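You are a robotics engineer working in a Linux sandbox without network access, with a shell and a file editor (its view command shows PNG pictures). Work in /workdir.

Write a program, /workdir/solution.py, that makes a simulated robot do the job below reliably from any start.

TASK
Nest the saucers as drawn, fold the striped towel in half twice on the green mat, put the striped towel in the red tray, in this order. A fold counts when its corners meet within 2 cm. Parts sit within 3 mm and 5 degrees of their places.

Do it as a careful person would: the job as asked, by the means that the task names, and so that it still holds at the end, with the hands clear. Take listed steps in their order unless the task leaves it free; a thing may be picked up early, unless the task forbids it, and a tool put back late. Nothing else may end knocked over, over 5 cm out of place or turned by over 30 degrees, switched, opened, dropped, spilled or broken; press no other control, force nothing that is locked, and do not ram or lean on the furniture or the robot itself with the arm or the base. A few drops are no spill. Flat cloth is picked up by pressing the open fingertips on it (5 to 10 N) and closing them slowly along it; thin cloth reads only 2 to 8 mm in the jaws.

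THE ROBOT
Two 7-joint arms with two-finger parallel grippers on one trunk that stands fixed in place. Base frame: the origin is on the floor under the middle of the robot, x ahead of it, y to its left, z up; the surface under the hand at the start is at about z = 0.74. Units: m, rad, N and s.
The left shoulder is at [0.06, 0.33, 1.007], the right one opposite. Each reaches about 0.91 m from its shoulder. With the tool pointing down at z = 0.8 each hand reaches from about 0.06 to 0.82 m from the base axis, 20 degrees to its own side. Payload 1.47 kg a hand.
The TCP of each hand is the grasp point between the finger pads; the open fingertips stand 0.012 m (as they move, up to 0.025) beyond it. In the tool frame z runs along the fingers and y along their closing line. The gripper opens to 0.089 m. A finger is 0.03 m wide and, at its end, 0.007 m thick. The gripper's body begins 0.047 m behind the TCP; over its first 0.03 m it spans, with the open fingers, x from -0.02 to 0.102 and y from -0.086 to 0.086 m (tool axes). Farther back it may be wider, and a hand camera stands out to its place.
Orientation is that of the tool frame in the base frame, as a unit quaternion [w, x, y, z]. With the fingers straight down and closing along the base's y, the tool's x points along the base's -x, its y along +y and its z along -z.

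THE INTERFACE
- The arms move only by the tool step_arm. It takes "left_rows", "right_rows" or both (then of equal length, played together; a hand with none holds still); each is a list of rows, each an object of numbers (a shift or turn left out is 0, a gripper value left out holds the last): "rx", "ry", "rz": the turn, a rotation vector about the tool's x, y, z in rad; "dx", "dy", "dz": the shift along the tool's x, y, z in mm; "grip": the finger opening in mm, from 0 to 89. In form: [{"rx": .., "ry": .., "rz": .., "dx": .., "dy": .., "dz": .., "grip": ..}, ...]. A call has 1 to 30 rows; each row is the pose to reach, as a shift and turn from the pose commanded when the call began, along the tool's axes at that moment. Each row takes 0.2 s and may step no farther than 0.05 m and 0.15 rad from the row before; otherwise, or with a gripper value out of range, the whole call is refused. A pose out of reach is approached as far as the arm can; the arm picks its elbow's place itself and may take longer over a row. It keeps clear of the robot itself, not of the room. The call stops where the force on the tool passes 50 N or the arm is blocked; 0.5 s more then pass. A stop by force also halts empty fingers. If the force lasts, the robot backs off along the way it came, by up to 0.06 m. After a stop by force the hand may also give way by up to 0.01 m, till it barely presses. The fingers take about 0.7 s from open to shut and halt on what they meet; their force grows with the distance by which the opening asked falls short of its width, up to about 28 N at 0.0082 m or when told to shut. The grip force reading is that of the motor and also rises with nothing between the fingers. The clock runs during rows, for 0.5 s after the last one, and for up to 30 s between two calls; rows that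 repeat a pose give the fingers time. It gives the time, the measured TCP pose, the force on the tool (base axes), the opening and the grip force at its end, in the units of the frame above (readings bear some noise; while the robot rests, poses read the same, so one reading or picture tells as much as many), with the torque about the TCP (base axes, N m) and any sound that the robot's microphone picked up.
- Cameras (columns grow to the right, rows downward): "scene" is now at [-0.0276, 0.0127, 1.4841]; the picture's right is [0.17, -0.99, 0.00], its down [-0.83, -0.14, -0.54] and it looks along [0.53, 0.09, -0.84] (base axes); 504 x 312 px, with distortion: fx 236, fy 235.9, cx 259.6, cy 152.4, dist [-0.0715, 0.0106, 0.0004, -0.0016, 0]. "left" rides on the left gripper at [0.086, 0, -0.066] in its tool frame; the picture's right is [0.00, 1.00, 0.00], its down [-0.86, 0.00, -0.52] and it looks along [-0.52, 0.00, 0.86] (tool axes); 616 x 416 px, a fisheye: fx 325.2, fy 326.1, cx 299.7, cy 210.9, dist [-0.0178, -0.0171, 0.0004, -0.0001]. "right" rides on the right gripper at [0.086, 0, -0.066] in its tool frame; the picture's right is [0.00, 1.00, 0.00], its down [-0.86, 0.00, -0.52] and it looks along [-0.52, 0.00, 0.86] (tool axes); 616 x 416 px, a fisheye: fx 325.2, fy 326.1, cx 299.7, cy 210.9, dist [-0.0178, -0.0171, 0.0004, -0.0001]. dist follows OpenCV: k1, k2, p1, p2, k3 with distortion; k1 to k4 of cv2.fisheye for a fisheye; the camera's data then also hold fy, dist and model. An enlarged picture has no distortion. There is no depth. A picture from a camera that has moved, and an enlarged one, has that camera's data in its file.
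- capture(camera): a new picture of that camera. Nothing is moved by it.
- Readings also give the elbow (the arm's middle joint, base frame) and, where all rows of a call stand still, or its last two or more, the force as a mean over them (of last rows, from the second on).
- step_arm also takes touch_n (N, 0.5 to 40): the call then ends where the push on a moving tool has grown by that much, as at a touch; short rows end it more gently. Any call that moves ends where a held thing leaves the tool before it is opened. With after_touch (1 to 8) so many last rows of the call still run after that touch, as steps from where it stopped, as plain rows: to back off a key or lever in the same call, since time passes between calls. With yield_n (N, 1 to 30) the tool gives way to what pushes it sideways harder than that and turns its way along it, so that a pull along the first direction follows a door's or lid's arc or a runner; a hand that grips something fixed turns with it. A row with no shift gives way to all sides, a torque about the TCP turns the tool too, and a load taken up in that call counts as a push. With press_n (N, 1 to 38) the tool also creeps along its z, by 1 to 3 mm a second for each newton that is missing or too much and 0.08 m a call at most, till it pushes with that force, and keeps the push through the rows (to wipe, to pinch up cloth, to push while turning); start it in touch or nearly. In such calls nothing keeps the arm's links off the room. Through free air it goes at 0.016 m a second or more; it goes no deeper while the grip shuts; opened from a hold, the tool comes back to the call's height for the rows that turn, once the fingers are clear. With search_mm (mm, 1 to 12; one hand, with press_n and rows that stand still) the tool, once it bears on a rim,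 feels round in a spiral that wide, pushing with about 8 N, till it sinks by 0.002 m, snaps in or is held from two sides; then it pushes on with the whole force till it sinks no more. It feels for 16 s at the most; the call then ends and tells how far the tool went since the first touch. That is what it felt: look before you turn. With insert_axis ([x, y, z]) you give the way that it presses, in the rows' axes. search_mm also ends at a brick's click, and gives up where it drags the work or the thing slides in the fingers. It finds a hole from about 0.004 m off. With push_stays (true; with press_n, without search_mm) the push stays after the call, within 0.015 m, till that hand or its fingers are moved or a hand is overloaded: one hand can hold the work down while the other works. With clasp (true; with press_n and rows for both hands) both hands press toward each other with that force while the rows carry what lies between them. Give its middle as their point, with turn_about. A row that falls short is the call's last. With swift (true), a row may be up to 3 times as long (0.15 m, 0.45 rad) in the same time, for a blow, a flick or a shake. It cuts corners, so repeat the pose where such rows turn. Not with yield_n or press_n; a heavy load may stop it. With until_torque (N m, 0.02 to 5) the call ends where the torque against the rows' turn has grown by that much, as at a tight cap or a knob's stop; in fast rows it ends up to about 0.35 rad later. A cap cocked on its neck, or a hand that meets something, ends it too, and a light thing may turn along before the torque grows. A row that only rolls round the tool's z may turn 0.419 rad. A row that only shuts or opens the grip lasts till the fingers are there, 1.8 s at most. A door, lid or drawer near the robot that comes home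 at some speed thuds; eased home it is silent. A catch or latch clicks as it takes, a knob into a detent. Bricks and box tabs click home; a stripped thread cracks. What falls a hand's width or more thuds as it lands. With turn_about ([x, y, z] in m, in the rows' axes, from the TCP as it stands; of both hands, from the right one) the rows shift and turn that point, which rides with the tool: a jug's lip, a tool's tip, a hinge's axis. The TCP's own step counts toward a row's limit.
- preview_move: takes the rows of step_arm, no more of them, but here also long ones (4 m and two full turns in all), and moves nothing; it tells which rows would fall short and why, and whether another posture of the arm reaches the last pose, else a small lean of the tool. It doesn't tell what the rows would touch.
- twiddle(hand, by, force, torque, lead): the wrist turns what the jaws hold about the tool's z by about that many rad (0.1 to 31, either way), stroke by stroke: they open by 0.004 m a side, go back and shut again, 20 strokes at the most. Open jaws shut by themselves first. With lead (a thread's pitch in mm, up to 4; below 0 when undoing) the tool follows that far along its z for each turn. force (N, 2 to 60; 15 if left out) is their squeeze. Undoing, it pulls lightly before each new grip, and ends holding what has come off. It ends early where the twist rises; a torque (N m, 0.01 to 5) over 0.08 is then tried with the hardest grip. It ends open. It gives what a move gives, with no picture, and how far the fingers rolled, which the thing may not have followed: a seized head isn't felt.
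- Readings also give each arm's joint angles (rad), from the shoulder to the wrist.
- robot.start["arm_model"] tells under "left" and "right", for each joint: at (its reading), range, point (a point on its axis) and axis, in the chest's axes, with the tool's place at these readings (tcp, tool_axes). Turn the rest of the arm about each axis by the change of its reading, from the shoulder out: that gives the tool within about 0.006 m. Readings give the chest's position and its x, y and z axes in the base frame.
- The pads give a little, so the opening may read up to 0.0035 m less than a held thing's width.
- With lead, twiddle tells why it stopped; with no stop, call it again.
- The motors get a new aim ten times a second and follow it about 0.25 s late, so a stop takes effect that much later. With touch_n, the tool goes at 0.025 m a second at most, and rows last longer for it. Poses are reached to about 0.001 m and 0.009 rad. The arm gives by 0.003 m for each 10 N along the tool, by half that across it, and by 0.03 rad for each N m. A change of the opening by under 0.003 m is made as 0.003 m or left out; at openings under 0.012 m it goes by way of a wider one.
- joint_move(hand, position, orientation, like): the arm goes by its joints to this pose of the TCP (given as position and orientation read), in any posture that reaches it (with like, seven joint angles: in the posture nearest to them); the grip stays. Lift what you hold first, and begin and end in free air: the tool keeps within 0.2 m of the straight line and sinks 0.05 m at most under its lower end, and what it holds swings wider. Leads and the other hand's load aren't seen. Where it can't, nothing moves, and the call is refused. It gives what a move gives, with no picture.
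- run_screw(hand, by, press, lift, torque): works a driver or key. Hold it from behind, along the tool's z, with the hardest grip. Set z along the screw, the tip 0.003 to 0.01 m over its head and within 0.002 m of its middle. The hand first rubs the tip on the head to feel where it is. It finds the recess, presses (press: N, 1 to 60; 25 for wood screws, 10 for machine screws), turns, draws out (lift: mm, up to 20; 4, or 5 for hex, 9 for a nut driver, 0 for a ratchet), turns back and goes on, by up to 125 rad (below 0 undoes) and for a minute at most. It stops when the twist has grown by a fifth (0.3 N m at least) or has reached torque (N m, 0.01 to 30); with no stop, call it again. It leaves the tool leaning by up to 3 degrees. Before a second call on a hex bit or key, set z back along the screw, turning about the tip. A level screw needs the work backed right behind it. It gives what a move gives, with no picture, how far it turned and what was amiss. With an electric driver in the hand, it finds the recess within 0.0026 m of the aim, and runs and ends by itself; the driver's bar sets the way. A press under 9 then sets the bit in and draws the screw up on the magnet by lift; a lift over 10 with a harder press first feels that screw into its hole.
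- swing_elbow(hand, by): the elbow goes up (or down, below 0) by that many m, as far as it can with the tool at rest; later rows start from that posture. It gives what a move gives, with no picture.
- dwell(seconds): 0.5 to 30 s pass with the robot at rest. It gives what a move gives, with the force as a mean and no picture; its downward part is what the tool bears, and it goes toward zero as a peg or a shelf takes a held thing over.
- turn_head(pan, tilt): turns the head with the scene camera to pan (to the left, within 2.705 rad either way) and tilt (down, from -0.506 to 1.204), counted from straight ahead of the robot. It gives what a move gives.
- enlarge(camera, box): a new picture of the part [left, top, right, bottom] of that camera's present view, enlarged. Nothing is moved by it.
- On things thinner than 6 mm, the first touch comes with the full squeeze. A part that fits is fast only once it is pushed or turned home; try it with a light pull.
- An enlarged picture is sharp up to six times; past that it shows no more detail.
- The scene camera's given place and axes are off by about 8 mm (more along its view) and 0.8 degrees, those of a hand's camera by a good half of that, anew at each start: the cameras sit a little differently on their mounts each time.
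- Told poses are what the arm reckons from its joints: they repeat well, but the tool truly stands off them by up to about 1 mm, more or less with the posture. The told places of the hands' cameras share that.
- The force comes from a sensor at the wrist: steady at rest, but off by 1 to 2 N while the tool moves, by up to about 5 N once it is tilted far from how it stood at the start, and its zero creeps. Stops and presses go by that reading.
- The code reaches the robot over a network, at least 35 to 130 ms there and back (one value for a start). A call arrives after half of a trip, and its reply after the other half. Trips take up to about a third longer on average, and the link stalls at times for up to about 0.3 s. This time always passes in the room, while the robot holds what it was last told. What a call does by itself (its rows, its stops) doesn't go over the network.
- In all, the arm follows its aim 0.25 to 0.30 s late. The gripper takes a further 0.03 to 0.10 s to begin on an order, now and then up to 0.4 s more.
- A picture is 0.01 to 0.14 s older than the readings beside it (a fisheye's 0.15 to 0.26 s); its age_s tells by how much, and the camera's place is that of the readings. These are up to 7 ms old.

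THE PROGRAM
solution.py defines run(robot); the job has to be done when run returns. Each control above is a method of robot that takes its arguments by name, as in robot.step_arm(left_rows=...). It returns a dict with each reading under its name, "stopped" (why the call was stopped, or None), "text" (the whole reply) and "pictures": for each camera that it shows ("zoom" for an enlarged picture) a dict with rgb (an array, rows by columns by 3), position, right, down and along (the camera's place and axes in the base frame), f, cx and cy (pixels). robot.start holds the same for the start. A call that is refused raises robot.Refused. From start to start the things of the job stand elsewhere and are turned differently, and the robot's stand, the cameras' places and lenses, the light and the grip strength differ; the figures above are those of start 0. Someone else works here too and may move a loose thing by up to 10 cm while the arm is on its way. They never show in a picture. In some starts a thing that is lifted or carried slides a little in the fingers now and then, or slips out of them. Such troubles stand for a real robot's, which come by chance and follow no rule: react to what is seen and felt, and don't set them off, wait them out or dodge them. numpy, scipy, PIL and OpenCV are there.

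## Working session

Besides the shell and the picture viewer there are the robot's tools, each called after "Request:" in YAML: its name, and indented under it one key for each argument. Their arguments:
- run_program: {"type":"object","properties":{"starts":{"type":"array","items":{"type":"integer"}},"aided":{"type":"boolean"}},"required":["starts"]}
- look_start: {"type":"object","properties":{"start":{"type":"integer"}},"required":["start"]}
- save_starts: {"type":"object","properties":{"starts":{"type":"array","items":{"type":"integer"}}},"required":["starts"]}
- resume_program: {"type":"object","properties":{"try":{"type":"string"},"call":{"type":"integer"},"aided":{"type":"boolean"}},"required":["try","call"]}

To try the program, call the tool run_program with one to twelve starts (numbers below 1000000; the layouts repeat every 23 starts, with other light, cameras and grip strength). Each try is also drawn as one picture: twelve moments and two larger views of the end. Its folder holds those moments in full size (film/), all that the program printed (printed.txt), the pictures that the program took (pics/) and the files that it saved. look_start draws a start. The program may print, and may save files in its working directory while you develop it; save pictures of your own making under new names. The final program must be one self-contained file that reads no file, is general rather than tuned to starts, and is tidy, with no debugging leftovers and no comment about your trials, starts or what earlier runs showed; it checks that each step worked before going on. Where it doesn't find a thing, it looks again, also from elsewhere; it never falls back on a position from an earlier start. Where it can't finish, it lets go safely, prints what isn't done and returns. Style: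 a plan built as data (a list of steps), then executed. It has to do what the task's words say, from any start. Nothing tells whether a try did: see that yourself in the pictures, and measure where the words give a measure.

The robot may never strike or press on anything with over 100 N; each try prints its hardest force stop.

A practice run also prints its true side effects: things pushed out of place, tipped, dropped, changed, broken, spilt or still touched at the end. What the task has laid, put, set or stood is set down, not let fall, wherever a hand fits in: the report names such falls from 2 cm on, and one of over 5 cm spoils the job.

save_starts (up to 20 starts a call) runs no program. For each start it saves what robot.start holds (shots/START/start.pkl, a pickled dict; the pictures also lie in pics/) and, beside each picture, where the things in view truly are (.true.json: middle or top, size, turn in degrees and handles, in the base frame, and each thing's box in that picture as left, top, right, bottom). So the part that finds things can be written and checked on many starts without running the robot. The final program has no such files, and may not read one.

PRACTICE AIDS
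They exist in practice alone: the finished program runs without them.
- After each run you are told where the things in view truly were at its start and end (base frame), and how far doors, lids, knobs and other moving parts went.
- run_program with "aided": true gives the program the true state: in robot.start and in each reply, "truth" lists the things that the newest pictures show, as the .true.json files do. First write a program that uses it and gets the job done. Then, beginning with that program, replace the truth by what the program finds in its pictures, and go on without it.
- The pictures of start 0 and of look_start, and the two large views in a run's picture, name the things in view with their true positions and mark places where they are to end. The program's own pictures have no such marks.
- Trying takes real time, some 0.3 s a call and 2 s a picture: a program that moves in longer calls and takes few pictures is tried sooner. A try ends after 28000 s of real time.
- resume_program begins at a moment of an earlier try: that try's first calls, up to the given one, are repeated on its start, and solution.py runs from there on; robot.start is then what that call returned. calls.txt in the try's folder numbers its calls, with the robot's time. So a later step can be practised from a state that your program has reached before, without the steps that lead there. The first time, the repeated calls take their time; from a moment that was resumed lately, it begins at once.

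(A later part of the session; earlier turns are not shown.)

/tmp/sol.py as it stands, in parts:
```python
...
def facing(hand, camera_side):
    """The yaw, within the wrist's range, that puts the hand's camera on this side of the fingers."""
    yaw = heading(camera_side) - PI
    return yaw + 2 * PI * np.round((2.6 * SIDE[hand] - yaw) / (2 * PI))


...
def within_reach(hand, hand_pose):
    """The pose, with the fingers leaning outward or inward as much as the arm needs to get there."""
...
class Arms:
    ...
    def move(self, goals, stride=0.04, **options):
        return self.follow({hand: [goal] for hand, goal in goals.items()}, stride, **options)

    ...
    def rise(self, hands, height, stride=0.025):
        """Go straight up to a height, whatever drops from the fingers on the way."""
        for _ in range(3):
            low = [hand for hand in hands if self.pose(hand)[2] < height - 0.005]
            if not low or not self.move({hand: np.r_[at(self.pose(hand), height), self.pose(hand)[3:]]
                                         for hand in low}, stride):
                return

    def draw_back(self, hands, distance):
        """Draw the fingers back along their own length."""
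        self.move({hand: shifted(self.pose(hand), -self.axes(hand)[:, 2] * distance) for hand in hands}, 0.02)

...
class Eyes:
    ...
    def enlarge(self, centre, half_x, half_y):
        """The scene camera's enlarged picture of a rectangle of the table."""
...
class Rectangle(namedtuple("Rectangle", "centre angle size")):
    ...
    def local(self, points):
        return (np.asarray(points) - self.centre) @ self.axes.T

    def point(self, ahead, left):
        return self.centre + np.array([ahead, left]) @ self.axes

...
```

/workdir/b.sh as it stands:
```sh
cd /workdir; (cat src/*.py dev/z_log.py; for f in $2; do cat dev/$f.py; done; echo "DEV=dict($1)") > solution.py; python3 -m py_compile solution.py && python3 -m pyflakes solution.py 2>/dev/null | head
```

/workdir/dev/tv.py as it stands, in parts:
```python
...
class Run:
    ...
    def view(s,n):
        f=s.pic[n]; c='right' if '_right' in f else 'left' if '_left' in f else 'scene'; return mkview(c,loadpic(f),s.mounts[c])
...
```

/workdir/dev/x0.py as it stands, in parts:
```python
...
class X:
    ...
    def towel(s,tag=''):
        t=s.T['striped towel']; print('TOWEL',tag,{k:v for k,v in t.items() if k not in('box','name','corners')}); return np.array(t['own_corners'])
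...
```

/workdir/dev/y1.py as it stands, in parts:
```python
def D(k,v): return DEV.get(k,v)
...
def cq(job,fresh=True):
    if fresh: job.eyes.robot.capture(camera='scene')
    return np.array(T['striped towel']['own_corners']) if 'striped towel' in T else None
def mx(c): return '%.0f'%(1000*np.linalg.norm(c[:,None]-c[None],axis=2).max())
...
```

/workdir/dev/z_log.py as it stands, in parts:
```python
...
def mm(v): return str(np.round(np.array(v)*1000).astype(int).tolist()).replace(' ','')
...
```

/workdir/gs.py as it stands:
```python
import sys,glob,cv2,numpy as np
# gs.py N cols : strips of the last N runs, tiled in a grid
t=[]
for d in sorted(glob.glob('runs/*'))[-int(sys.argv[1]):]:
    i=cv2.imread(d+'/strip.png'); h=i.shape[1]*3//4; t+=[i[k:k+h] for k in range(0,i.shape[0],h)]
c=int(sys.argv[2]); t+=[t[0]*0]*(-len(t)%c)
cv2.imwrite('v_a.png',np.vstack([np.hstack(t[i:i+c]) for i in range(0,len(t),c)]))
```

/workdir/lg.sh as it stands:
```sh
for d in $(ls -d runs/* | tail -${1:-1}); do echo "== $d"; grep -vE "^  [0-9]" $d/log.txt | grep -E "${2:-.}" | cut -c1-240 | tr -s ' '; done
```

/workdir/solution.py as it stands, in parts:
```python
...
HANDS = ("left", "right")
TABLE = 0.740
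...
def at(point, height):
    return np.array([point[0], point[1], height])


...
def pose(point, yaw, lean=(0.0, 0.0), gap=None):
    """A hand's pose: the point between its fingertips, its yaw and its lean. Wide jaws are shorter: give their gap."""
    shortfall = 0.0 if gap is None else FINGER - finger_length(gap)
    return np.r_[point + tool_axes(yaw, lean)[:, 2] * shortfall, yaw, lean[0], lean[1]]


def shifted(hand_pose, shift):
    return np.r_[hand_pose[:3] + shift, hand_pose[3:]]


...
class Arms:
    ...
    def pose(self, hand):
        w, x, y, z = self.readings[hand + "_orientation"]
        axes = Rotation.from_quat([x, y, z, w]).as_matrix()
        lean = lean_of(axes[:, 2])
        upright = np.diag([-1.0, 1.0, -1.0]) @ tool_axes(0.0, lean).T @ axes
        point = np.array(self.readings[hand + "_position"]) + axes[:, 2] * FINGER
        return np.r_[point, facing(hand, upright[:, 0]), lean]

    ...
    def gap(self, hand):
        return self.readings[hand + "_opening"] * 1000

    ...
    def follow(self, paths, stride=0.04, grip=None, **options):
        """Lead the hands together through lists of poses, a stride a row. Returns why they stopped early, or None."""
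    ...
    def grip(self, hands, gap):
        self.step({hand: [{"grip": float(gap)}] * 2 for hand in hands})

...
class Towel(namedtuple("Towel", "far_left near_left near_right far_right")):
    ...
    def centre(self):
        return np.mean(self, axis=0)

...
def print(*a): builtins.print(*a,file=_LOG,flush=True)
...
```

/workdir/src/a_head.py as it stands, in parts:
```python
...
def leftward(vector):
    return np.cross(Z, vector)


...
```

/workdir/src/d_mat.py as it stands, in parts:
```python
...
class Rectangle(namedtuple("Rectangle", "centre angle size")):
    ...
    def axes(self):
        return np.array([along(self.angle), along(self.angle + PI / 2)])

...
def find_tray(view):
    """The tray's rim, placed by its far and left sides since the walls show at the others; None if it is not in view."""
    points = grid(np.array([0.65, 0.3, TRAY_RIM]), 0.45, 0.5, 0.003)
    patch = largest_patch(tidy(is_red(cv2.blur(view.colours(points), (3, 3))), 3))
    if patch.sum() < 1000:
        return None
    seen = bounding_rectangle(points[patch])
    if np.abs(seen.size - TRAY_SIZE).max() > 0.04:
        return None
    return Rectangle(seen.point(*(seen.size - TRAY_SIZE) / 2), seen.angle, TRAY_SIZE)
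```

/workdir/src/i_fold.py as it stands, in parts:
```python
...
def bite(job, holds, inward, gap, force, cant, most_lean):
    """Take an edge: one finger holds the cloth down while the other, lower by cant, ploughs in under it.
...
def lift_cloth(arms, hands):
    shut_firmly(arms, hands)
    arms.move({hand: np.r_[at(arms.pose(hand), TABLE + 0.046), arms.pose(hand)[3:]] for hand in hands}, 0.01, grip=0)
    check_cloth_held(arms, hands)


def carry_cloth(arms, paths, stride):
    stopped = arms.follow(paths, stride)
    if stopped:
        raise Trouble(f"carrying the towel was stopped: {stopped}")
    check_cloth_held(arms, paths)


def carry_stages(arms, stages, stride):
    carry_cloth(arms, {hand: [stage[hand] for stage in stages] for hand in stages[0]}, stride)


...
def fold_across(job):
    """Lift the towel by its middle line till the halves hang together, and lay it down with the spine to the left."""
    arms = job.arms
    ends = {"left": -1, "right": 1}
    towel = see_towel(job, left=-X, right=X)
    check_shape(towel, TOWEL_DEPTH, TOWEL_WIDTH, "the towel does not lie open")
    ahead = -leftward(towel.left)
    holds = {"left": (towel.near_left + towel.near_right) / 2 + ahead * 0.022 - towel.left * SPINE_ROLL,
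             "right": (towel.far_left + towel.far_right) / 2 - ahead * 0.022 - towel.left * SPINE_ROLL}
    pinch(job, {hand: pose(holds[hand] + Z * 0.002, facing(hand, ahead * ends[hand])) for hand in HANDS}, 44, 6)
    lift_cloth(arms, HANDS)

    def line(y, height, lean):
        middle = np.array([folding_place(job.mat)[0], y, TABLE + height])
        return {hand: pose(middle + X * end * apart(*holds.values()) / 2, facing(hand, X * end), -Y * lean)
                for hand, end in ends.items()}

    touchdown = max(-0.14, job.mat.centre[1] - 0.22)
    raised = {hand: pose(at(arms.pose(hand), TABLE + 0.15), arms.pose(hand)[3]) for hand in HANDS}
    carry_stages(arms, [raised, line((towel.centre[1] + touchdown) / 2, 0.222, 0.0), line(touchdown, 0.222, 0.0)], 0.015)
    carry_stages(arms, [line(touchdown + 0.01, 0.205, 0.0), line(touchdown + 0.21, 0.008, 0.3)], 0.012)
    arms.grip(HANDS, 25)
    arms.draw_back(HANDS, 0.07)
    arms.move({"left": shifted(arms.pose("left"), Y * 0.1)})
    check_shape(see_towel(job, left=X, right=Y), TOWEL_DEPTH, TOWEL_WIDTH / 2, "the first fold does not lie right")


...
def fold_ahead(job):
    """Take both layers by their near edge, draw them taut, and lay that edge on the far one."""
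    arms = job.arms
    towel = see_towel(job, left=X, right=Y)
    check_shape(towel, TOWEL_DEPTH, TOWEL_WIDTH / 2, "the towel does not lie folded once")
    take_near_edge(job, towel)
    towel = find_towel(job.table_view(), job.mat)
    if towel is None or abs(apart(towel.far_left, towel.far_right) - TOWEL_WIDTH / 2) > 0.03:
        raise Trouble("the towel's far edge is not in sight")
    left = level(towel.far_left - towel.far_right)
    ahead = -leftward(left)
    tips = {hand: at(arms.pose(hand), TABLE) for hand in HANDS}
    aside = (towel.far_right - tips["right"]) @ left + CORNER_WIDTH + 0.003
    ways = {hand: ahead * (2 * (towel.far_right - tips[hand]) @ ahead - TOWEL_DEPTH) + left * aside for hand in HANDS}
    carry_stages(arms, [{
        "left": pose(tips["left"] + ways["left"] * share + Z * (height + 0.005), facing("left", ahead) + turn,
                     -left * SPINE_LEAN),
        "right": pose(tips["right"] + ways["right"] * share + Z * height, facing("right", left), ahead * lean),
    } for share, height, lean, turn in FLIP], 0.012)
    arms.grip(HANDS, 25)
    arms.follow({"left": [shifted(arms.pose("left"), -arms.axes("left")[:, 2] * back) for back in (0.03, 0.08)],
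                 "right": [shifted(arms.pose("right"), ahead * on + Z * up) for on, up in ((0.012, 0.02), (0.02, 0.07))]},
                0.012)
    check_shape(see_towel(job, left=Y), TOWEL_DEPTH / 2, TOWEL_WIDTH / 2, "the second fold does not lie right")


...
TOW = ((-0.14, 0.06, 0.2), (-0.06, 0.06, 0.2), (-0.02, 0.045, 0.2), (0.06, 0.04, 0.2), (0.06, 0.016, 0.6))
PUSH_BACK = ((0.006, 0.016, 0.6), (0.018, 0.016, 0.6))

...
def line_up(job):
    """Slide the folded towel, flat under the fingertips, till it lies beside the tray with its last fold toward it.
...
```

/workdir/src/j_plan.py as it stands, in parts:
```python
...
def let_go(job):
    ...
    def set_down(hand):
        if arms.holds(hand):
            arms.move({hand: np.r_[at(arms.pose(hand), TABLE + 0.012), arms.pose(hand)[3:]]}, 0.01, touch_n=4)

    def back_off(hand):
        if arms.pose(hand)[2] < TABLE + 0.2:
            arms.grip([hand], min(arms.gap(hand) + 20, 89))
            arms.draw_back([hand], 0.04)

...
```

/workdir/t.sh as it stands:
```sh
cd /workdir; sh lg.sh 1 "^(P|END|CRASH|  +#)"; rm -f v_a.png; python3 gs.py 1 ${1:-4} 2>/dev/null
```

```bash
cd /workdir; python3 - <<'E'
p='src/i_fold.py'; s=open(p).read()
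s=s.replace("PUSH_BACK = ((0.006, 0.016, 0.6), (0.018, 0.016, 0.6))","PUSH_BACK = ((0.01, 0.016, 0.6), (0.023, 0.016, 0.6))")
s=s.replace('''    carry_stages(arms, [raised, line((towel.centre[1] + touchdown) / 2, 0.222, 0.0), line(touchdown, 0.222, 0.0)], 0.015)
''','''    hanging = [line(y, 0.222, 0.0) for y in ((towel.centre[1] + touchdown) / 2, touchdown)]
    carry_stages(arms, [raised] + hanging, 0.015)
''')
s=s.replace('''    arms.follow({"left": [shifted(arms.pose("left"), -arms.axes("left")[:, 2] * back) for back in (0.03, 0.08)],
                 "right": [shifted(arms.pose("right"), ahead * on + Z * up) for on, up in ((0.012, 0.02), (0.02, 0.07))]},
                0.012)
''','''    away = {"left": [-arms.axes("left")[:, 2] * back for back in (0.03, 0.08)],
            "right": [ahead * 0.012 + Z * 0.02, ahead * 0.02 + Z * 0.07]}
    arms.follow({hand: [shifted(arms.pose(hand), shift) for shift in away[hand]] for hand in HANDS}, 0.012)
''')
open(p,'w').write(s)
p='src/d_mat.py'; s=open(p).read()
s=s.replace("placed by its far and left sides since the walls show at the others; None if it is not in view.","placed by its far and left sides since the walls show at the others; None if not in view."); open(p,'w').write(s)
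p='src/j_plan.py'; s=open(p).read()
s=s.replace('''at(arms.pose(hand), TABLE + 0.012), arms.pose(hand)[3:]]}, 0.01, touch_n=4)
''','''at(arms.pose(hand), TABLE), arms.pose(hand)[3:]]}, 0.01, touch_n=4)
            arms.grip([hand], min(arms.gap(hand) + 20, 89))
''').replace('''            arms.grip([hand], min(arms.gap(hand) + 20, 89))
            arms.draw_back''','''            arms.grip([hand], np.clip(arms.gap(hand), 25, 89))
            arms.draw_back''')
open(p,'w').write(s)
E
cat src/*.py > solution.py; awk 'length>120' solution.py; python3 - <<'E'
import ast,re
s=open('/workdir/solution.py').read(); t=ast.parse(s)
names=[n.name for n in ast.walk(t) if isinstance(n,(ast.FunctionDef,ast.ClassDef))]+[x.id for n in t.body if isinstance(n,ast.Assign) for tg in n.targets for x in ast.walk(tg) if isinstance(x,ast.Name)]
print([n for n in names if len(re.findall(r'\b'+n+r'\b',s))<2])
import builtins
defined=set(names)|{a.arg for n in ast.walk(t) if isinstance(n,ast.arguments) for a in n.args+n.kwonlyargs+([n.kwarg] if n.kwarg else [])+([n.vararg] if n.vararg else [])}|{n.id for n in ast.walk(t) if isinstance(n,ast.Name) and isinstance(n.ctx,ast.Store)}|set(dir(builtins))|{'np','cv2','Counter','namedtuple','partial','least_squares','Rotation','trouble'}
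print({n.id for n in ast.walk(t) if isinstance(n,ast.Name)}-defined)
E
cat src/e_round.py | head -150; tail -48 solution.py
```

```text
[]
set()
# ---------------------------------------------------------------------------------------------- round things

# A round thing is placed by the centre of its rim. Its shape gives its radius, the radius of the rim's edge that
# is fitted, the rim's height over its foot, and the height of the seat that takes the next thing's foot.
Shape = namedtuple("Shape", "radius edge rim seat")
Sighting = namedtuple("Sighting", "centre axis support")

SAUCER = Shape(0.029, 0.02555, 0.018, 0.0135)
LID = Shape(0.0285, 0.0285, 0.013, 0.0)
STAND = Shape(0.042, 0.0402, 0.014, 0.009)
HUES = {"red": 0, "orange": 25, "yellow": 50, "green": 132, "blue": 224}


def shape_of(name):
    return {"lid": LID, "stand": STAND}.get(name, SAUCER)


def hue_and_saturation(rgb):
    hsv = cv2.cvtColor(np.ascontiguousarray(rgb, np.float32) / 255, cv2.COLOR_RGB2HSV)
    return hsv[..., 0], hsv[..., 1] * hsv[..., 2] / (hsv[..., 2] + 0.05)


def true_colours(view, points):
    """The colours at these points, freed of the cast that the picture's whitest pixels have."""
    pixels = view.rgb[::3, ::3].reshape(-1, 3)
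    pale = pixels.min(1) - np.ptp(pixels, axis=1)
    white = pixels[pale >= np.percentile(pale, 99)].mean(0)
    return view.colours(points) / np.clip(white / white.mean(), 0.87, 1.13)


def hue_gap(hue, other):
    return np.abs((hue - other + 180) % 360 - 180)


def spokes(axis, count=72):
    first = unit(np.cross(axis, Y))
    angles = np.arange(count) * 2 * PI / count
    return np.cos(angles)[:, None] * first + np.sin(angles)[:, None] * np.cross(axis, first)


def ring_mean(image, inner, outer, cell):
    reach = np.arange(-int(outer / cell) - 1, int(outer / cell) + 2) * cell
    distance = np.hypot(reach[:, None], reach[None])
    kernel = ((distance >= inner) & (distance <= outer)).astype(np.float32)
    return cv2.filter2D(image.astype(np.float32), -1, kernel / kernel.sum(), borderType=cv2.BORDER_CONSTANT)


def candidates(view, name, centre, half, count=4):
    """The likeliest places of a round thing within a square at the height of centre, the best first."""
    cell = 0.0015
    points = grid(centre, half, half, cell)
    rgb = true_colours(view, points)
    hue, saturation = hue_and_saturation(rgb)
    if name == "lid":
        pale = rgb.min(-1) / 255 * (saturation < 0.17)
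        score = ring_mean(pale, 0.0, 0.026, cell) - ring_mean(pale, 0.031, 0.040, cell)
        score -= 2 * ring_mean(saturation > 0.3, 0.0, 0.026, cell)
        score -= 0.7 * ring_mean((saturation > 0.5) & ~is_mat(rgb), 0.024, 0.031, cell)
    elif name == "stand":
        brown = (hue_gap(hue, 22) < 25) & (saturation > 0.2)
        score = ring_mean(brown, 0.0, 0.040, cell) - ring_mean(brown, 0.046, 0.056, cell)
    else:
        tinted = np.clip(saturation - 0.14, 0, 0.3) / 0.3 * np.exp(-(hue_gap(hue, HUES[name]) / 15) ** 2)
        score = ring_mean(tinted, 0.025, 0.030, cell) - 1.5 * ring_mean(saturation > 0.25, 0.0, 0.021, cell)
    places = []
    while len(places) < count and score.max() > 0.08:
        places.append(points[np.unravel_index(np.argmax(score), score.shape)])
        score[np.linalg.norm(points - places[-1], axis=-1) < 0.03] = 0.0
    return places


def rim_edges(view, shape, centre, axis, search):
    """Rays to the edges that are seen near a rim."""
    offsets = np.arange(-search - 0.001, search + 0.0011, 0.0002)
    lines = centre + spokes(axis)[:, None] * (shape.edge + offsets[:, None])
    rgb = cv2.GaussianBlur(view.colours(lines), (9, 1), 1.5)
    if shape is SAUCER:
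        rising = hue_and_saturation(rgb)[1] * 200
    elif shape is LID:
        rising = -rgb.min(-1)
    else:
        rising = rgb[..., 1] * 0.6 - rgb[..., 0] * 1.4
    strength = rising[:, 6:] - rising[:, :-6]
    best = np.argmax(strength * np.exp(-0.5 * (offsets[3:-3] / search) ** 2), axis=1)
    found = []
    for line, profile, i in zip(lines, strength, best):
        if 0 < i < len(profile) - 1 and profile[i] > 10:
            near = slice(max(i - 4, 0), i + 5)
            weights = np.maximum(profile[near] - 0.7 * profile[i], 0)
            found.append(unit(weights @ line[3:-3][near] / weights.sum() - view.position))
    return np.array(found)


def fit_round(view, shape, centre, axis=Z, height_spread=0.003, tilt_spread=0.2):
    """Fit a rim to the picture, from a guess that is good to some millimetres."""
    def unpack(values):
        return values[:3], unit(np.r_[values[3:], 1.0])

    def misses(values):
        middle, normal = unpack(values)
        offset = view.position - middle
        return np.linalg.norm(offset - rays * (offset @ normal / (rays @ normal))[:, None], axis=1) - shape.edge

    def residuals(values, tolerance):
        miss = misses(values) / tolerance
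        return np.r_[0.6 * np.sign(miss) * np.sqrt(np.log1p(miss ** 2)),
                     (values[2] - guess[2]) / height_spread, (values[3:] - guess[3:]) / tilt_spread]

    values = guess = np.r_[centre, axis[:2] / axis[2]]
    for search in (0.006, 0.004, 0.002, 0.001):
        rays = rim_edges(view, shape, *unpack(values), search)
        if len(rays) < 15:
            return Sighting(centre, axis, 0.0)
        values = least_squares(residuals, values, args=(search / 3.5,), x_scale=[0.001] * 3 + [0.03] * 2,
                               max_nfev=15).x
    return Sighting(*unpack(values), float(np.sum(np.abs(misses(values)) < 0.0006)) / len(spokes(Z)))


def looks_like(view, name, sighting):
    """Whether a fitted rim is well seen and holds the colours of the named thing."""
    def colours(radii):
        return hue_and_saturation(true_colours(view, sighting.centre + spokes(sighting.axis)[:, None] * np.c_[radii]))

    if sighting.support < 0.45:
        return False
    if name == "stand":
        hue, saturation = colours([0.032, 0.035, 0.038])
        return np.mean((hue_gap(hue, 22) < 25) & (saturation > 0.12)) > 0.5
    if np.median(colours([0.008, 0.014, 0.020])[1]) > 0.25:
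        return False
    hue, saturation = colours([0.026, 0.0265] if name == "lid" else [0.026, 0.027, 0.028])
    if name == "lid":
        return np.mean(saturation > 0.3) < 0.2
    return np.mean((saturation > 0.3) & (hue_gap(hue, HUES[name]) < (22 if name in ("green", "blue") else 12))) > 0.35


def find_round(view, name, centre, half, **spreads):
    """The named thing within a square about centre, at about that height; None if it is not seen there."""
    for place in candidates(view, name, centre, half):
        sighting = fit_round(view, shape_of(name), place, **spreads)
        if looks_like(view, name, sighting):
            return sighting
    return None


    Step("survey the table", survey),
    *[Step(f"nest the {name} part", nest, (name,), tries=5) for name in NESTING_ORDER],
    Step("spread the towel on the mat", spread, tries=6),
    Step("fold the towel once", fold_across, back=1),
    Step("fold the towel again", fold_ahead),
    Step("put the towel in the tray", stow),
]


def let_go(job):
    """Set down whatever is held, open the hands and take them clear."""
    arms = job.arms

    def set_down(hand):
        if arms.holds(hand):
            arms.move({hand: np.r_[at(arms.pose(hand), TABLE), arms.pose(hand)[3:]]}, 0.01, touch_n=4)
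            arms.grip([hand], min(arms.gap(hand) + 20, 89))

    def back_off(hand):
        if arms.pose(hand)[2] < TABLE + 0.2:
            arms.grip([hand], np.clip(arms.gap(hand), 25, 89))
            arms.draw_back([hand], 0.04)

    for action in [partial(part, hand) for part in (set_down, back_off) for hand in HANDS] + [arms.park]:
        try:
            action()
        except (Trouble, arms.robot.Refused) as trouble:
            print(f"while letting go: {trouble}")


def run(robot):
    job = Job(robot)
    failures = Counter()
    number = 0
    while number < len(PLAN):
        step = PLAN[number]
        try:
            step.action(job, *step.arguments)
            number += 1
        except (Trouble, robot.Refused) as trouble:
            print(f"{step.title}: {trouble}")
            let_go(job)
            failures[number] += 1
            if failures[number] == step.tries:
                print("Not done:", "; ".join(later.title for later in PLAN[number:]))
                return
            number -= step.back
    print("Done.")
```

Request:
run_program:
  starts: [1000,1001,1002,1003,1004,1005]

```text
start 1000: the program ran to its end; ended at 439 s after 278 calls; force stops 0; side effects: none; picture: runs/191_start1000/film.png
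truly, at the start (base frame, m): blue mixing saucer middle [0.276, -0.332, 0.755], turned -94.0 degrees; green mixing saucer middle [0.455, -0.153, 0.755], turned -150.0 degrees; yellow mixing saucer middle [0.358, -0.188, 0.755], turned -47.0 degrees; orange mixing saucer middle [0.546, -0.342, 0.755], turned 48.0 degrees; red mixing saucer middle [0.369, -0.303, 0.755], turned -90.0 degrees; saucer lid middle [0.252, -0.2, 0.76], turned 147.0 degrees; striped towel middle [0.317, 0.437, 0.736], its own corners [[0.423, 0.619, 0.666], [0.179, 0.617, 0.678], [0.212, 0.206, 0.742], [0.505, 0.268, 0.744]], 92% lying open; green mat top [0.425, 0.1, 0.74], turned -90.0 degrees; linen tray top [0.625, 0.475, 0.744], turned -90.0 degrees; saucer stand middle [0.555, -0.207, 0.753], turned -90.0 degrees; saucer board middle [0.425, -0.255, 0.743], turned -90.0 degrees
truly, at the end (base frame, m): blue mixing saucer middle [0.555, -0.208, 0.764], turned -10.0 degrees; green mixing saucer middle [0.554, -0.209, 0.778], turned -162.0 degrees; yellow mixing saucer middle [0.554, -0.21, 0.791], turned -47.0 degrees; orange mixing saucer middle [0.554, -0.21, 0.805], turned 173.0 degrees; red mixing saucer middle [0.554, -0.21, 0.818], turned -94.0 degrees; saucer lid middle [0.554, -0.21, 0.835], turned -164.0 degrees; striped towel middle [0.617, 0.447, 0.749], its own corners [[0.516, 0.375, 0.745], [0.516, 0.391, 0.749], [0.52, 0.374, 0.748], [0.515, 0.376, 0.747]], 26% lying open; green mat top [0.425, 0.1, 0.74], turned -90.0 degrees; linen tray top [0.625, 0.475, 0.744], turned -90.0 degrees; red tray middle [0.625, 0.475, 0.752], turned -90.0 degrees; saucer board middle [0.425, -0.255, 0.743], turned -90.0 degrees; saucer stand middle [0.555, -0.207, 0.753], turned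 -90.0 degrees
Done.

start 1001: the program ran to its end; ended at 399 s after 258 calls; force stops 0; side effects: none; picture: runs/191_start1001/film.png
truly, at the start (base frame, m): blue mixing saucer middle [0.333, -0.539, 0.755], turned -45.0 degrees; green mixing saucer middle [0.508, -0.407, 0.755], turned -90.0 degrees; yellow mixing saucer middle [0.412, -0.339, 0.753], turned -173.0 degrees; orange mixing saucer middle [0.57, -0.517, 0.755], turned -19.0 degrees; red mixing saucer middle [0.473, -0.522, 0.755], turned -138.0 degrees; saucer lid middle [0.329, -0.356, 0.76], turned 109.0 degrees; striped towel middle [0.413, 0.191, 0.742], its own corners [[0.542, 0.421, 0.751], [0.246, 0.39, 0.741], [0.289, -0.03, 0.742], [0.586, 0.007, 0.744]], 100% lying open; green mat top [0.475, -0.1, 0.74], turned -90.0 degrees; linen tray top [0.675, 0.275, 0.744], turned -90.0 degrees; saucer board middle [0.475, -0.455, 0.743], turned -90.0 degrees; saucer stand middle [0.605, -0.407, 0.753], turned -90.0 degrees
truly, at the end (base frame, m): blue mixing saucer middle [0.605, -0.407, 0.764], turned -45.0 degrees; green mixing saucer middle [0.605, -0.408, 0.778], turned -136.0 degrees; yellow mixing saucer middle [0.605, -0.407, 0.791], turned -140.0 degrees; orange mixing saucer middle [0.605, -0.406, 0.805], turned 130.0 degrees; red mixing saucer middle [0.605, -0.407, 0.818], turned -144.0 degrees; saucer lid middle [0.605, -0.407, 0.835], turned -159.0 degrees; striped towel middle [0.667, 0.246, 0.75], its own corners [[0.564, 0.177, 0.745], [0.561, 0.191, 0.75], [0.562, 0.176, 0.748], [0.563, 0.181, 0.746]], 26% lying open; green mat top [0.475, -0.1, 0.74], turned -90.0 degrees; linen tray top [0.675, 0.275, 0.744], turned -90.0 degrees;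 saucer board middle [0.475, -0.455, 0.743], turned -90.0 degrees; saucer stand middle [0.605, -0.407, 0.753], turned -90.0 degrees; red tray middle [0.675, 0.275, 0.752], turned -90.0 degrees
truly, parts that move: light switch rocker turns from -7 (shut) to 7 (open) degrees: 7 at the start, 7 to 7 on the way, 7 at the end
Done.

start 1002: the program ran to its end; ended at 438 s after 289 calls; force stops 0; side effects: none; picture: runs/191_start1002/film.png
truly, at the start (base frame, m): blue mixing saucer middle [0.266, -0.488, 0.755], turned 103.0 degrees; green mixing saucer middle [0.461, -0.361, 0.755], turned -27.0 degrees; yellow mixing saucer middle [0.363, -0.389, 0.755], turned -36.0 degrees; orange mixing saucer middle [0.503, -0.523, 0.755], turned -64.0 degrees; red mixing saucer middle [0.362, -0.537, 0.755], turned 153.0 degrees; saucer lid middle [0.233, -0.381, 0.759], turned 87.0 degrees; striped towel middle [0.342, 0.168, 0.742], its own corners [[0.519, 0.355, 0.773], [0.231, 0.402, 0.741], [0.17, -0.015, 0.727], [0.462, -0.058, 0.744]], 100% lying open; green mat top [0.425, -0.1, 0.74], turned -90.0 degrees; linen tray top [0.625, 0.275, 0.744], turned -90.0 degrees; saucer board middle [0.425, -0.455, 0.743], turned -90.0 degrees
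truly, at the end (base frame, m): blue mixing saucer middle [0.555, -0.407, 0.764], turned -132.0 degrees; green mixing saucer middle [0.555, -0.407, 0.778], turned -51.0 degrees; yellow mixing saucer middle [0.554, -0.407, 0.791], turned -35.0 degrees; orange mixing saucer middle [0.554, -0.406, 0.805], turned 84.0 degrees; red mixing saucer middle [0.554, -0.407, 0.818], turned 153.0 degrees; saucer lid middle [0.553, -0.407, 0.835], turned 89.0 degrees; striped towel middle [0.617, 0.247, 0.749], its own corners [[0.525, 0.174, 0.745], [0.511, 0.199, 0.749], [0.516, 0.174, 0.748], [0.51, 0.176, 0.746]], 27% lying open; green mat top [0.425, -0.1, 0.74], turned -90.0 degrees; linen tray top [0.625, 0.275, 0.744], turned -90.0 degrees; saucer board middle [0.425, -0.455, 0.743], turned -90.0 degrees; saucer stand middle [0.556, -0.407, 0.753], turned -90.0 degrees; red tray middle [0.625, 0.275, 0.752], turned -90.0 degrees
Done.

start 1003: the program ran to its end; ended at 643 s after 405 calls; force stops 0; side effects: none; picture: runs/191_start1003/film.png
truly, at the start (base frame, m): blue mixing saucer middle [0.241, -0.507, 0.755], turned -20.0 degrees; green mixing saucer middle [0.466, -0.334, 0.755], turned 5.0 degrees; yellow mixing saucer middle [0.369, -0.357, 0.755], turned -90.0 degrees; orange mixing saucer middle [0.516, -0.468, 0.755], turned -21.0 degrees; red mixing saucer middle [0.371, -0.465, 0.755], turned 71.0 degrees; saucer lid middle [0.236, -0.345, 0.76], turned -1.0 degrees; striped towel middle [0.331, 0.264, 0.74], its own corners [[0.491, 0.447, 0.783], [0.232, 0.467, 0.694], [0.171, 0.091, 0.7], [0.439, 0.033, 0.744]], 96% lying open; green mat top [0.425, -0.05, 0.74], turned -90.0 degrees; linen tray top [0.625, 0.325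, 0.744], turned -90.0 degrees; red tray middle [0.625, 0.325, 0.752], turned -90.0 degrees; saucer stand middle [0.555, -0.357, 0.753], turned -90.0 degrees; saucer board middle [0.425, -0.405, 0.743], turned -90.0 degrees
truly, at the end (base frame, m): blue mixing saucer middle [0.551, -0.352, 0.764], turned 103.0 degrees; green mixing saucer middle [0.551, -0.351, 0.778], turned -160.0 degrees; yellow mixing saucer middle [0.55, -0.35, 0.791], turned -91.0 degrees; orange mixing saucer middle [0.55, -0.351, 0.805], turned -62.0 degrees; red mixing saucer middle [0.549, -0.352, 0.818], turned 72.0 degrees; saucer lid middle [0.548, -0.352, 0.835], turned -2.0 degrees; striped towel middle [0.613, 0.297, 0.749], its own corners [[0.509, 0.226, 0.745], [0.509, 0.244, 0.75], [0.511, 0.225, 0.748], [0.507, 0.228, 0.747]], 26% lying open; green mat top [0.425, -0.05, 0.74], turned -90.0 degrees; linen tray top [0.625, 0.325, 0.744], turned -90.0 degrees; saucer board middle [0.425, -0.405, 0.743], turned -90.0 degrees; saucer stand middle [0.552, -0.353, 0.753], turned -90.0 degrees; red tray middle [0.625, 0.325, 0.752], turned -90.0 degrees
nest the green part: the green part is not between the fingers
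nest the orange part: the orange part is not in the fingers
nest the orange part: the orange part is not in the fingers
nest the orange part: the orange part does not go into its place
Done.

start 1004: the program ran to its end; ended at 451 s after 291 calls; force stops 0; side effects: none; picture: runs/191_start1004/film.png
truly, at the start (base frame, m): blue mixing saucer middle [0.28, -0.353, 0.755], turned -90.0 degrees; green mixing saucer middle [0.458, -0.257, 0.755], turned -90.0 degrees; yellow mixing saucer middle [0.352, -0.147, 0.749], turned 42.0 degrees; orange mixing saucer middle [0.46, -0.387, 0.755], turned 144.0 degrees; red mixing saucer middle [0.363, -0.389, 0.755], turned -152.0 degrees; saucer lid middle [0.229, -0.264, 0.759], turned 39.0 degrees; striped towel middle [0.315, 0.424, 0.729], its own corners [[0.485, 0.562, 0.659], [0.187, 0.557, 0.635], [0.176, 0.24, 0.701], [0.448, 0.216, 0.744]], 80% lying open; green mat top [0.425, 0.05, 0.74], turned -90.0 degrees; linen tray top [0.625, 0.425, 0.744], turned -90.0 degrees; saucer stand middle [0.555, -0.257, 0.753], turned -90.0 degrees; saucer board middle [0.425, -0.305, 0.743], turned -90.0 degrees; red tray middle [0.625, 0.425, 0.752], turned -90.0 degrees
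truly, at the end (base frame, m): blue mixing saucer middle [0.555, -0.258, 0.764], turned 4.0 degrees; green mixing saucer middle [0.556, -0.258, 0.778], turned -142.0 degrees; yellow mixing saucer middle [0.555, -0.257, 0.791], turned 41.0 degrees; orange mixing saucer middle [0.555, -0.256, 0.805], turned 168.0 degrees; red mixing saucer middle [0.554, -0.257, 0.818], turned -151.0 degrees; saucer lid middle [0.554, -0.257, 0.835], turned 40.0 degrees; striped towel middle [0.615, 0.397, 0.749], its own corners [[0.515, 0.326, 0.745], [0.511, 0.345, 0.75], [0.514, 0.324, 0.748], [0.51, 0.326, 0.747]], 27% lying open; green mat top [0.425, 0.05, 0.74], turned -90.0 degrees; linen tray top [0.625, 0.425, 0.744], turned -90.0 degrees; saucer board middle [0.425, -0.305, 0.743], turned -90.0 degrees; red tray middle [0.625, 0.425, 0.752], turned -90.0 degrees; saucer stand middle [0.555, -0.257, 0.753], turned -90.0 degrees
Done.

start 1005: the program ran to its end; ended at 424 s after 288 calls; force stops 0; side effects: none; picture: runs/191_start1005/film.png
truly, at the start (base frame, m): blue mixing saucer middle [0.305, -0.49, 0.755], turned -26.0 degrees; green mixing saucer middle [0.493, -0.38, 0.755], turned -81.0 degrees; yellow mixing saucer middle [0.419, -0.407, 0.755], turned -90.0 degrees; orange mixing saucer middle [0.572, -0.557, 0.755], turned -55.0 degrees; red mixing saucer middle [0.409, -0.552, 0.755], turned -113.0 degrees; saucer lid middle [0.278, -0.36, 0.758], turned -167.0 degrees; striped towel middle [0.35, 0.249, 0.733], its own corners [[0.507, 0.409, 0.679], [0.214, 0.419, 0.673], [0.23, 0.05, 0.696], [0.495, 0.044, 0.744]], 83% lying open; green mat top [0.475, -0.1, 0.74], turned -90.0 degrees; linen tray top [0.675, 0.275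, 0.744], turned -90.0 degrees; saucer board middle [0.475, -0.455, 0.743], turned -90.0 degrees; saucer stand middle [0.605, -0.407, 0.753], turned -90.0 degrees
truly, at the end (base frame, m): blue mixing saucer middle [0.604, -0.407, 0.764], turned -26.0 degrees; green mixing saucer middle [0.603, -0.407, 0.778], turned -64.0 degrees; yellow mixing saucer middle [0.602, -0.407, 0.791], turned -86.0 degrees; orange mixing saucer middle [0.602, -0.407, 0.805], turned -43.0 degrees; red mixing saucer middle [0.603, -0.407, 0.818], turned -113.0 degrees; saucer lid middle [0.602, -0.407, 0.835], turned -167.0 degrees; striped towel middle [0.664, 0.247, 0.749], its own corners [[0.559, 0.176, 0.745], [0.567, 0.19, 0.756], [0.567, 0.174, 0.747], [0.559, 0.176, 0.748]], 27% lying open; green mat top [0.475, -0.1, 0.74], turned -90.0 degrees; linen tray top [0.675, 0.275, 0.744], turned -90.0 degrees; saucer board middle [0.475, -0.455, 0.743], turned -90.0 degrees; saucer stand middle [0.605, -0.407, 0.753], turned -90.0 degrees; red tray middle [0.675, 0.275, 0.752], turned -90.0 degrees
Done.
```

```bash
cd /workdir; cp solution.py dev/clean_v1.py
```

```text
(no output)
```

```bash
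cd /workdir; sh b.sh "a=2,o=0.008,seq=[(0.04,0,0,0.006),(0,0,0,0.006),(0.04,0,0,0.045),(0.08,0,0,0.045)]" "r0 mt y1 y11"
```

```text
(no output)
```

Request:
resume_program:
  try: "174_start6"
  call: 109
  aided: true

```text
start 6: the program ran to its end; ended at 221 s after 21 calls; force stops 0; side effects: none; picture: runs/192_start6/film.png
truly, at the start (base frame, m): blue mixing saucer middle [0.29, -0.413, 0.753], turned 78.0 degrees; green mixing saucer middle [0.463, -0.311, 0.755], turned -106.0 degrees; yellow mixing saucer middle [0.37, -0.28, 0.755], turned -143.0 degrees; orange mixing saucer middle [0.528, -0.409, 0.754], turned 123.0 degrees; red mixing saucer middle [0.392, -0.403, 0.755], turned 78.0 degrees; saucer lid middle [0.248, -0.294, 0.76], turned 140.0 degrees; striped towel middle [0.306, 0.424, 0.728], its own corners [[0.482, 0.558, 0.664], [0.184, 0.556, 0.632], [0.178, 0.246, 0.684], [0.431, 0.212, 0.744]], 78% lying open; green mat top [0.425, 0.05, 0.74], turned -90.0 degrees; linen tray top [0.625, 0.425, 0.744], turned -90.0 degrees; saucer board middle [0.425, -0.305, 0.743], turned -90.0 degrees; saucer stand middle [0.555, -0.257, 0.753], turned -90.0 degrees; red tray middle [0.625, 0.425, 0.752], turned -90.0 degrees
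truly, at the end (base frame, m): blue mixing saucer middle [0.29, -0.413, 0.753], turned 78.0 degrees; green mixing saucer middle [0.463, -0.311, 0.755], turned -106.0 degrees; yellow mixing saucer middle [0.37, -0.28, 0.755], turned -143.0 degrees; orange mixing saucer middle [0.528, -0.409, 0.754], turned 123.0 degrees; red mixing saucer middle [0.392, -0.403, 0.755], turned 78.0 degrees; saucer lid middle [0.248, -0.294, 0.76], turned 140.0 degrees; striped towel middle [0.602, -0.022, 0.745], its own corners [[0.674, -0.121, 0.741], [0.668, -0.124, 0.746], [0.684, -0.123, 0.741], [0.67, -0.122, 0.742]], 27% lying open; green mat top [0.425, 0.05, 0.74], turned -90.0 degrees; linen tray top [0.625, 0.425, 0.744], turned -90.0 degrees; saucer stand middle [0.555, -0.257, 0.753], turned -90.0 degrees; saucer board middle [0.425, -0.305, 0.743], turned -90.0 degrees; saucer leaflet middle [0.879, 0.215, 0.873], turned -90.0 degrees
```

```bash
cd /workdir; sh lg.sh 1 "^(P|CRASH|  +#)"; python3 - <<'E'
import glob,cv2,numpy as np
rows=[]
for s in range(1000,1006):
    f=sorted(glob.glob(f'runs/191_start{s}/pics/*zoom*.png'))
    print(s,[x[-12:-9] for x in f[-12:]])
    def crop(x,x0,y0,x1,y1):
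        i=cv2.imread(x); h,w=i.shape[:2]
        return cv2.resize(i[int(y0*h):int(y1*h),int(x0*w):int(x1*w)],(260,240),interpolation=cv2.INTER_AREA)
    rows.append(np.vstack([crop(f[-9],.25,.1,.85,.9),crop(f[-5],.1,0,.7,.8),crop(f[-1],.25,.1,.85,.9)]))
cv2.imwrite('v_a.png',np.hstack(rows))
E
```

```text
== runs/192_start6
P pick 202.6 203.7
P pressed lag[0,0] 8 max 17 mid [4,-1] N [16,1] F [-3,-1] dz [1,6,1,2]
P move (0.04, 0, 0, 0.006) lag[-3,0] 10 max 17 mid [4,-2] N [16,2] F [-4,-1] dz [1,6,1,2]
P move (0, 0, 0, 0.006) lag[6,1] 12 max 17 mid [4,-1] N [16,2] F [-4,-1] dz [1,6,1,2]
P move (0.04, 0, 0, 0.045) lag[-3,0] 14 max 17 mid [5,-2] N [16,2] F [-4,-1] dz [1,6,1,2]
P move (0.08, 0, 0, 0.045) lag[-4,0] 16 max 17 mid [5,-2] N [16,2] F [-3,-1] dz [1,6,1,2]
P up lag[-3,-2] 19 max 17 mid [4,-2] N [16,1] F [-4,-1] dz [1,6,1,2]
1000 ['252', '255', '274', '284', '285', '286', '289', '299', '300', '303', '318', '319']
1001 ['231', '234', '253', '263', '264', '265', '268', '277', '278', '281', '297', '298']
1002 ['266', '269', '288', '297', '298', '299', '302', '310', '311', '315', '330', '331']
1003 ['388', '391', '409', '419', '420', '421', '424', '432', '433', '437', '451', '452']
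1004 ['267', '271', '289', '299', '300', '301', '304', '313', '314', '317', '332', '333']
1005 ['264', '268', '286', '296', '297', '298', '301', '309', '310', '313', '329', '330']
```

View /workdir/v_a.png

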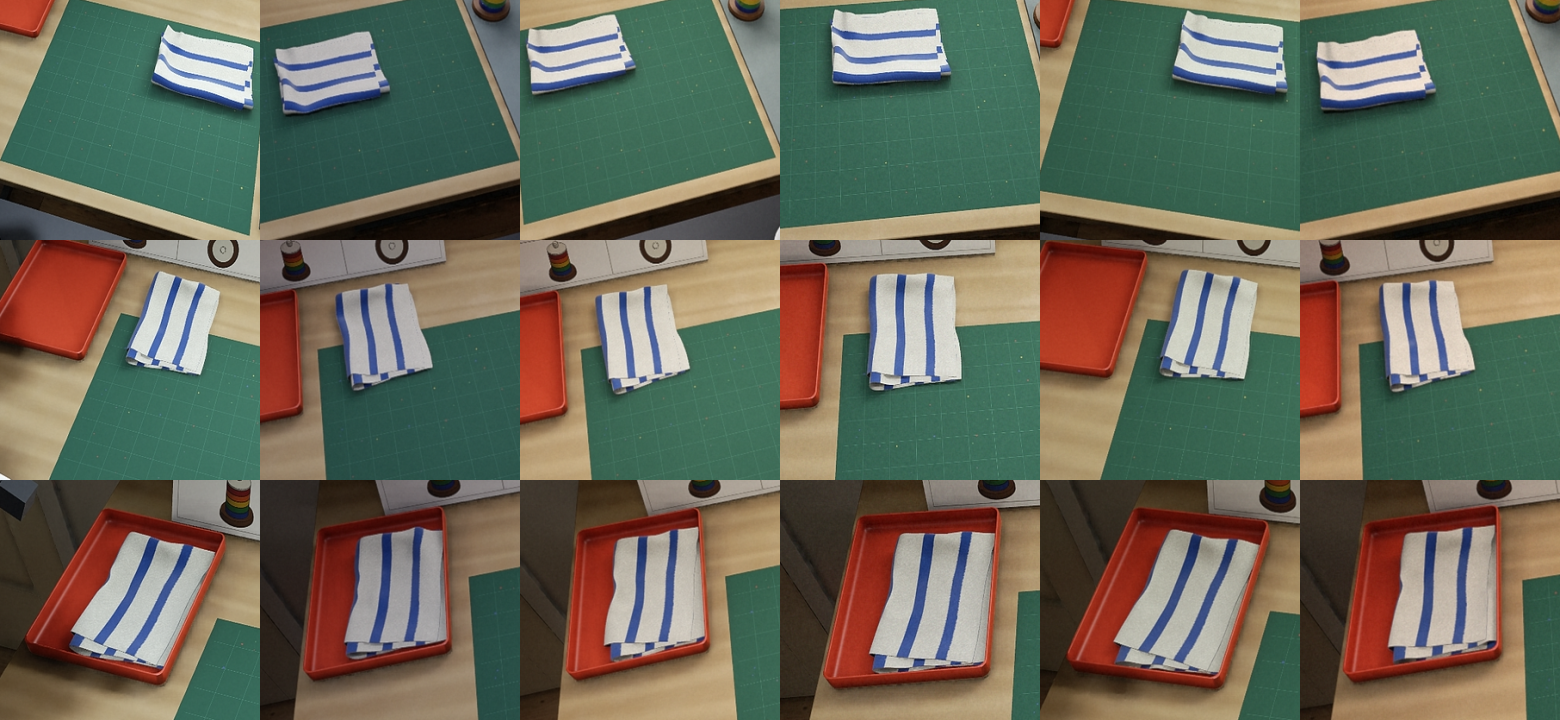

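```bash
cd /workdir; cat > dev/y10.py <<'E'
def stow(job):
    arms = job.arms
    towel, tray = line_up(job)
    def pr(tag,pic=0):
        c=cq(job); h=arms.pose('left')[:3]
        print('P',tag,'%.1f'%arms.gap('left'),'max',mx(c),'rel Bf: Tf',mm((c[3]-c[0])),'Tn',mm(c[2]-c[0]),'Bn',mm(c[1]-c[0]),'Bf',mm(tray.local(c[0])),'F',arms.readings['left_ft_force'][2],'z%.1f'%((h[2]-TABLE)*1000))
        if pic: STRIP.append(job.eyes.enlarge(at(tray.point(-0.04,-0.03),TABLE+0.01),0.10,0.13).rgb)
    forward = leftward(towel.left); d=D('d',0.03)
    place = (towel.near_left + towel.near_right) / 2 - forward * d - towel.left*D('off',0)
    bite(job, {"left": (place, facing("left", towel.left))}, -forward, d*1000+16, 9, 0.007, 0.18); pr('bitten')
    lift_cloth(arms, ["left"]); pr('lifted')
    def over(left, height, lean=0.2):
        goal = pose(at(tray.point(-D('off',0)*D('k',1), left), TABLE + height), facing("left", tray.axes[0]), -tray.axes[1] * lean)
        return shifted(goal, Z * 0.02 * abs(within_reach("left", goal)[4] - goal[4]))
    carry_cloth(arms, {"left": [over(*w) for w in TOW]}, 0.02); pr('towed',1)
    for w in PUSH_BACK: carry_cloth(arms, {"left": [over(*w)]}, 0.01); pr('at %s'%(w,))
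    arms.grip(["left"], 22)
    arms.draw_back(["left"], 0.08); pr('free',1)
    G=D('G',0); yaw=facing('left',tray.axes[0]); P=lambda l,h: pose(at(tray.point(D('sx',-0.07),l),TABLE+0.004+h),yaw,gap=G)
    for h in D('hs',()):
        arms.follow({'left':[P(0.01,0.04),P(0.01,h)]},0.02,grip=G); arms.move({'left':P(-0.05,h)},0.005); pr('stroked %s'%h); arms.rise(['left'],TABLE+0.05); pr(' up',1)
E
sh b.sh "a=2,off=0.03,hs=(0.009,0.007)" "r0 mt y1 y10"
```

```text
(no output)
```

Request:
resume_program:
  try: "184_start6"
  call: 112
  aided: true

```text
start 6: the program ran to its end; ended at 264 s after 51 calls; force stops 0; side effects: none; picture: runs/193_start6/film.png
truly, at the start (base frame, m): blue mixing saucer middle [0.29, -0.413, 0.753], turned 78.0 degrees; green mixing saucer middle [0.463, -0.311, 0.755], turned -106.0 degrees; yellow mixing saucer middle [0.37, -0.28, 0.755], turned -143.0 degrees; orange mixing saucer middle [0.528, -0.409, 0.754], turned 123.0 degrees; red mixing saucer middle [0.392, -0.403, 0.755], turned 78.0 degrees; saucer lid middle [0.248, -0.294, 0.76], turned 140.0 degrees; striped towel middle [0.306, 0.424, 0.728], its own corners [[0.482, 0.558, 0.664], [0.184, 0.556, 0.632], [0.178, 0.246, 0.684], [0.431, 0.212, 0.744]], 78% lying open; green mat top [0.425, 0.05, 0.74], turned -90.0 degrees; linen tray top [0.625, 0.425, 0.744], turned -90.0 degrees; saucer board middle [0.425, -0.305, 0.743], turned -90.0 degrees; saucer stand middle [0.555, -0.257, 0.753], turned -90.0 degrees; red tray middle [0.625, 0.425, 0.752], turned -90.0 degrees
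truly, at the end (base frame, m): blue mixing saucer middle [0.29, -0.413, 0.753], turned 78.0 degrees; green mixing saucer middle [0.463, -0.311, 0.755], turned -106.0 degrees; yellow mixing saucer middle [0.37, -0.28, 0.755], turned -143.0 degrees; orange mixing saucer middle [0.528, -0.409, 0.754], turned 123.0 degrees; red mixing saucer middle [0.392, -0.403, 0.755], turned 78.0 degrees; saucer lid middle [0.248, -0.294, 0.76], turned 140.0 degrees; striped towel middle [0.612, 0.396, 0.749], its own corners [[0.508, 0.326, 0.745], [0.513, 0.337, 0.757], [0.512, 0.324, 0.748], [0.508, 0.325, 0.747]], 26% lying open; green mat top [0.425, 0.05, 0.74], turned -90.0 degrees; linen tray top [0.625, 0.425, 0.744], turned -90.0 degrees; red tray middle [0.625, 0.425, 0.752], turned -90.0 degrees; saucer board middle [0.425, -0.305, 0.743], turned -90.0 degrees; saucer leaflet middle [0.879, 0.215, 0.873], turned -90.0 degrees; saucer stand middle [0.555, -0.257, 0.753], turned -90.0 degrees
```

```bash
cd /workdir; sh t.sh 4
```

```text
== runs/193_start6
P pick 202.6 203.6
P lined 16 max 10 mid [5,2] N [9,-1] F [-2,0] dz [1,6,3,3]
P at [8,-256] rot 3 tray [-2,-1]
P bitten 10.8 max 14 rel Bf: Tf [0,2,2] Tn [2,-8,2] Bn [3,6,5] Bf [-93,-335] F 6.8 z3.5
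P lifted 10.4 max 20 rel Bf: Tf [0,1,2] Tn [2,-8,2] Bn [0,12,5] Bf [-93,-337] F -0.4 z41.3
P towed 9.6 max 24 rel Bf: Tf [0,0,2] Tn [3,-5,2] Bn [3,19,5] Bf [-125,-60] F -0.2 z17.8
P at (0.01, 0.016, 0.6) 9.6 max 24 rel Bf: Tf [1,-1,2] Tn [4,-1,4] Bn [5,8,22] Bf [-115,-99] F 0.3 z15.5
P at (0.023, 0.016, 0.6) 9.6 max 20 rel Bf: Tf [1,0,2] Tn [4,-1,4] Bn [5,11,16] Bf [-115,-99] F 0.3 z16.6
P free 21.6 max 17 rel Bf: Tf [0,-1,2] Tn [4,-2,3] Bn [5,11,12] Bf [-115,-98] F -0.2 z81.9
P stroked 0.009 0.0 max 17 rel Bf: Tf [0,-1,2] Tn [4,-2,3] Bn [5,11,12] Bf [-115,-98] F -0.2 z13.5
P up 0.0 max 17 rel Bf: Tf [0,-1,2] Tn [4,-2,3] Bn [5,11,12] Bf [-115,-98] F -0.3 z48.9
P stroked 0.007 0.0 max 17 rel Bf: Tf [0,-1,2] Tn [4,-2,3] Bn [5,11,12] Bf [-115,-98] F 0.0 z11.3
P up 0.0 max 17 rel Bf: Tf [0,-1,2] Tn [4,-2,3] Bn [5,11,12] Bf [-115,-98] F -0.1 z49.9
```

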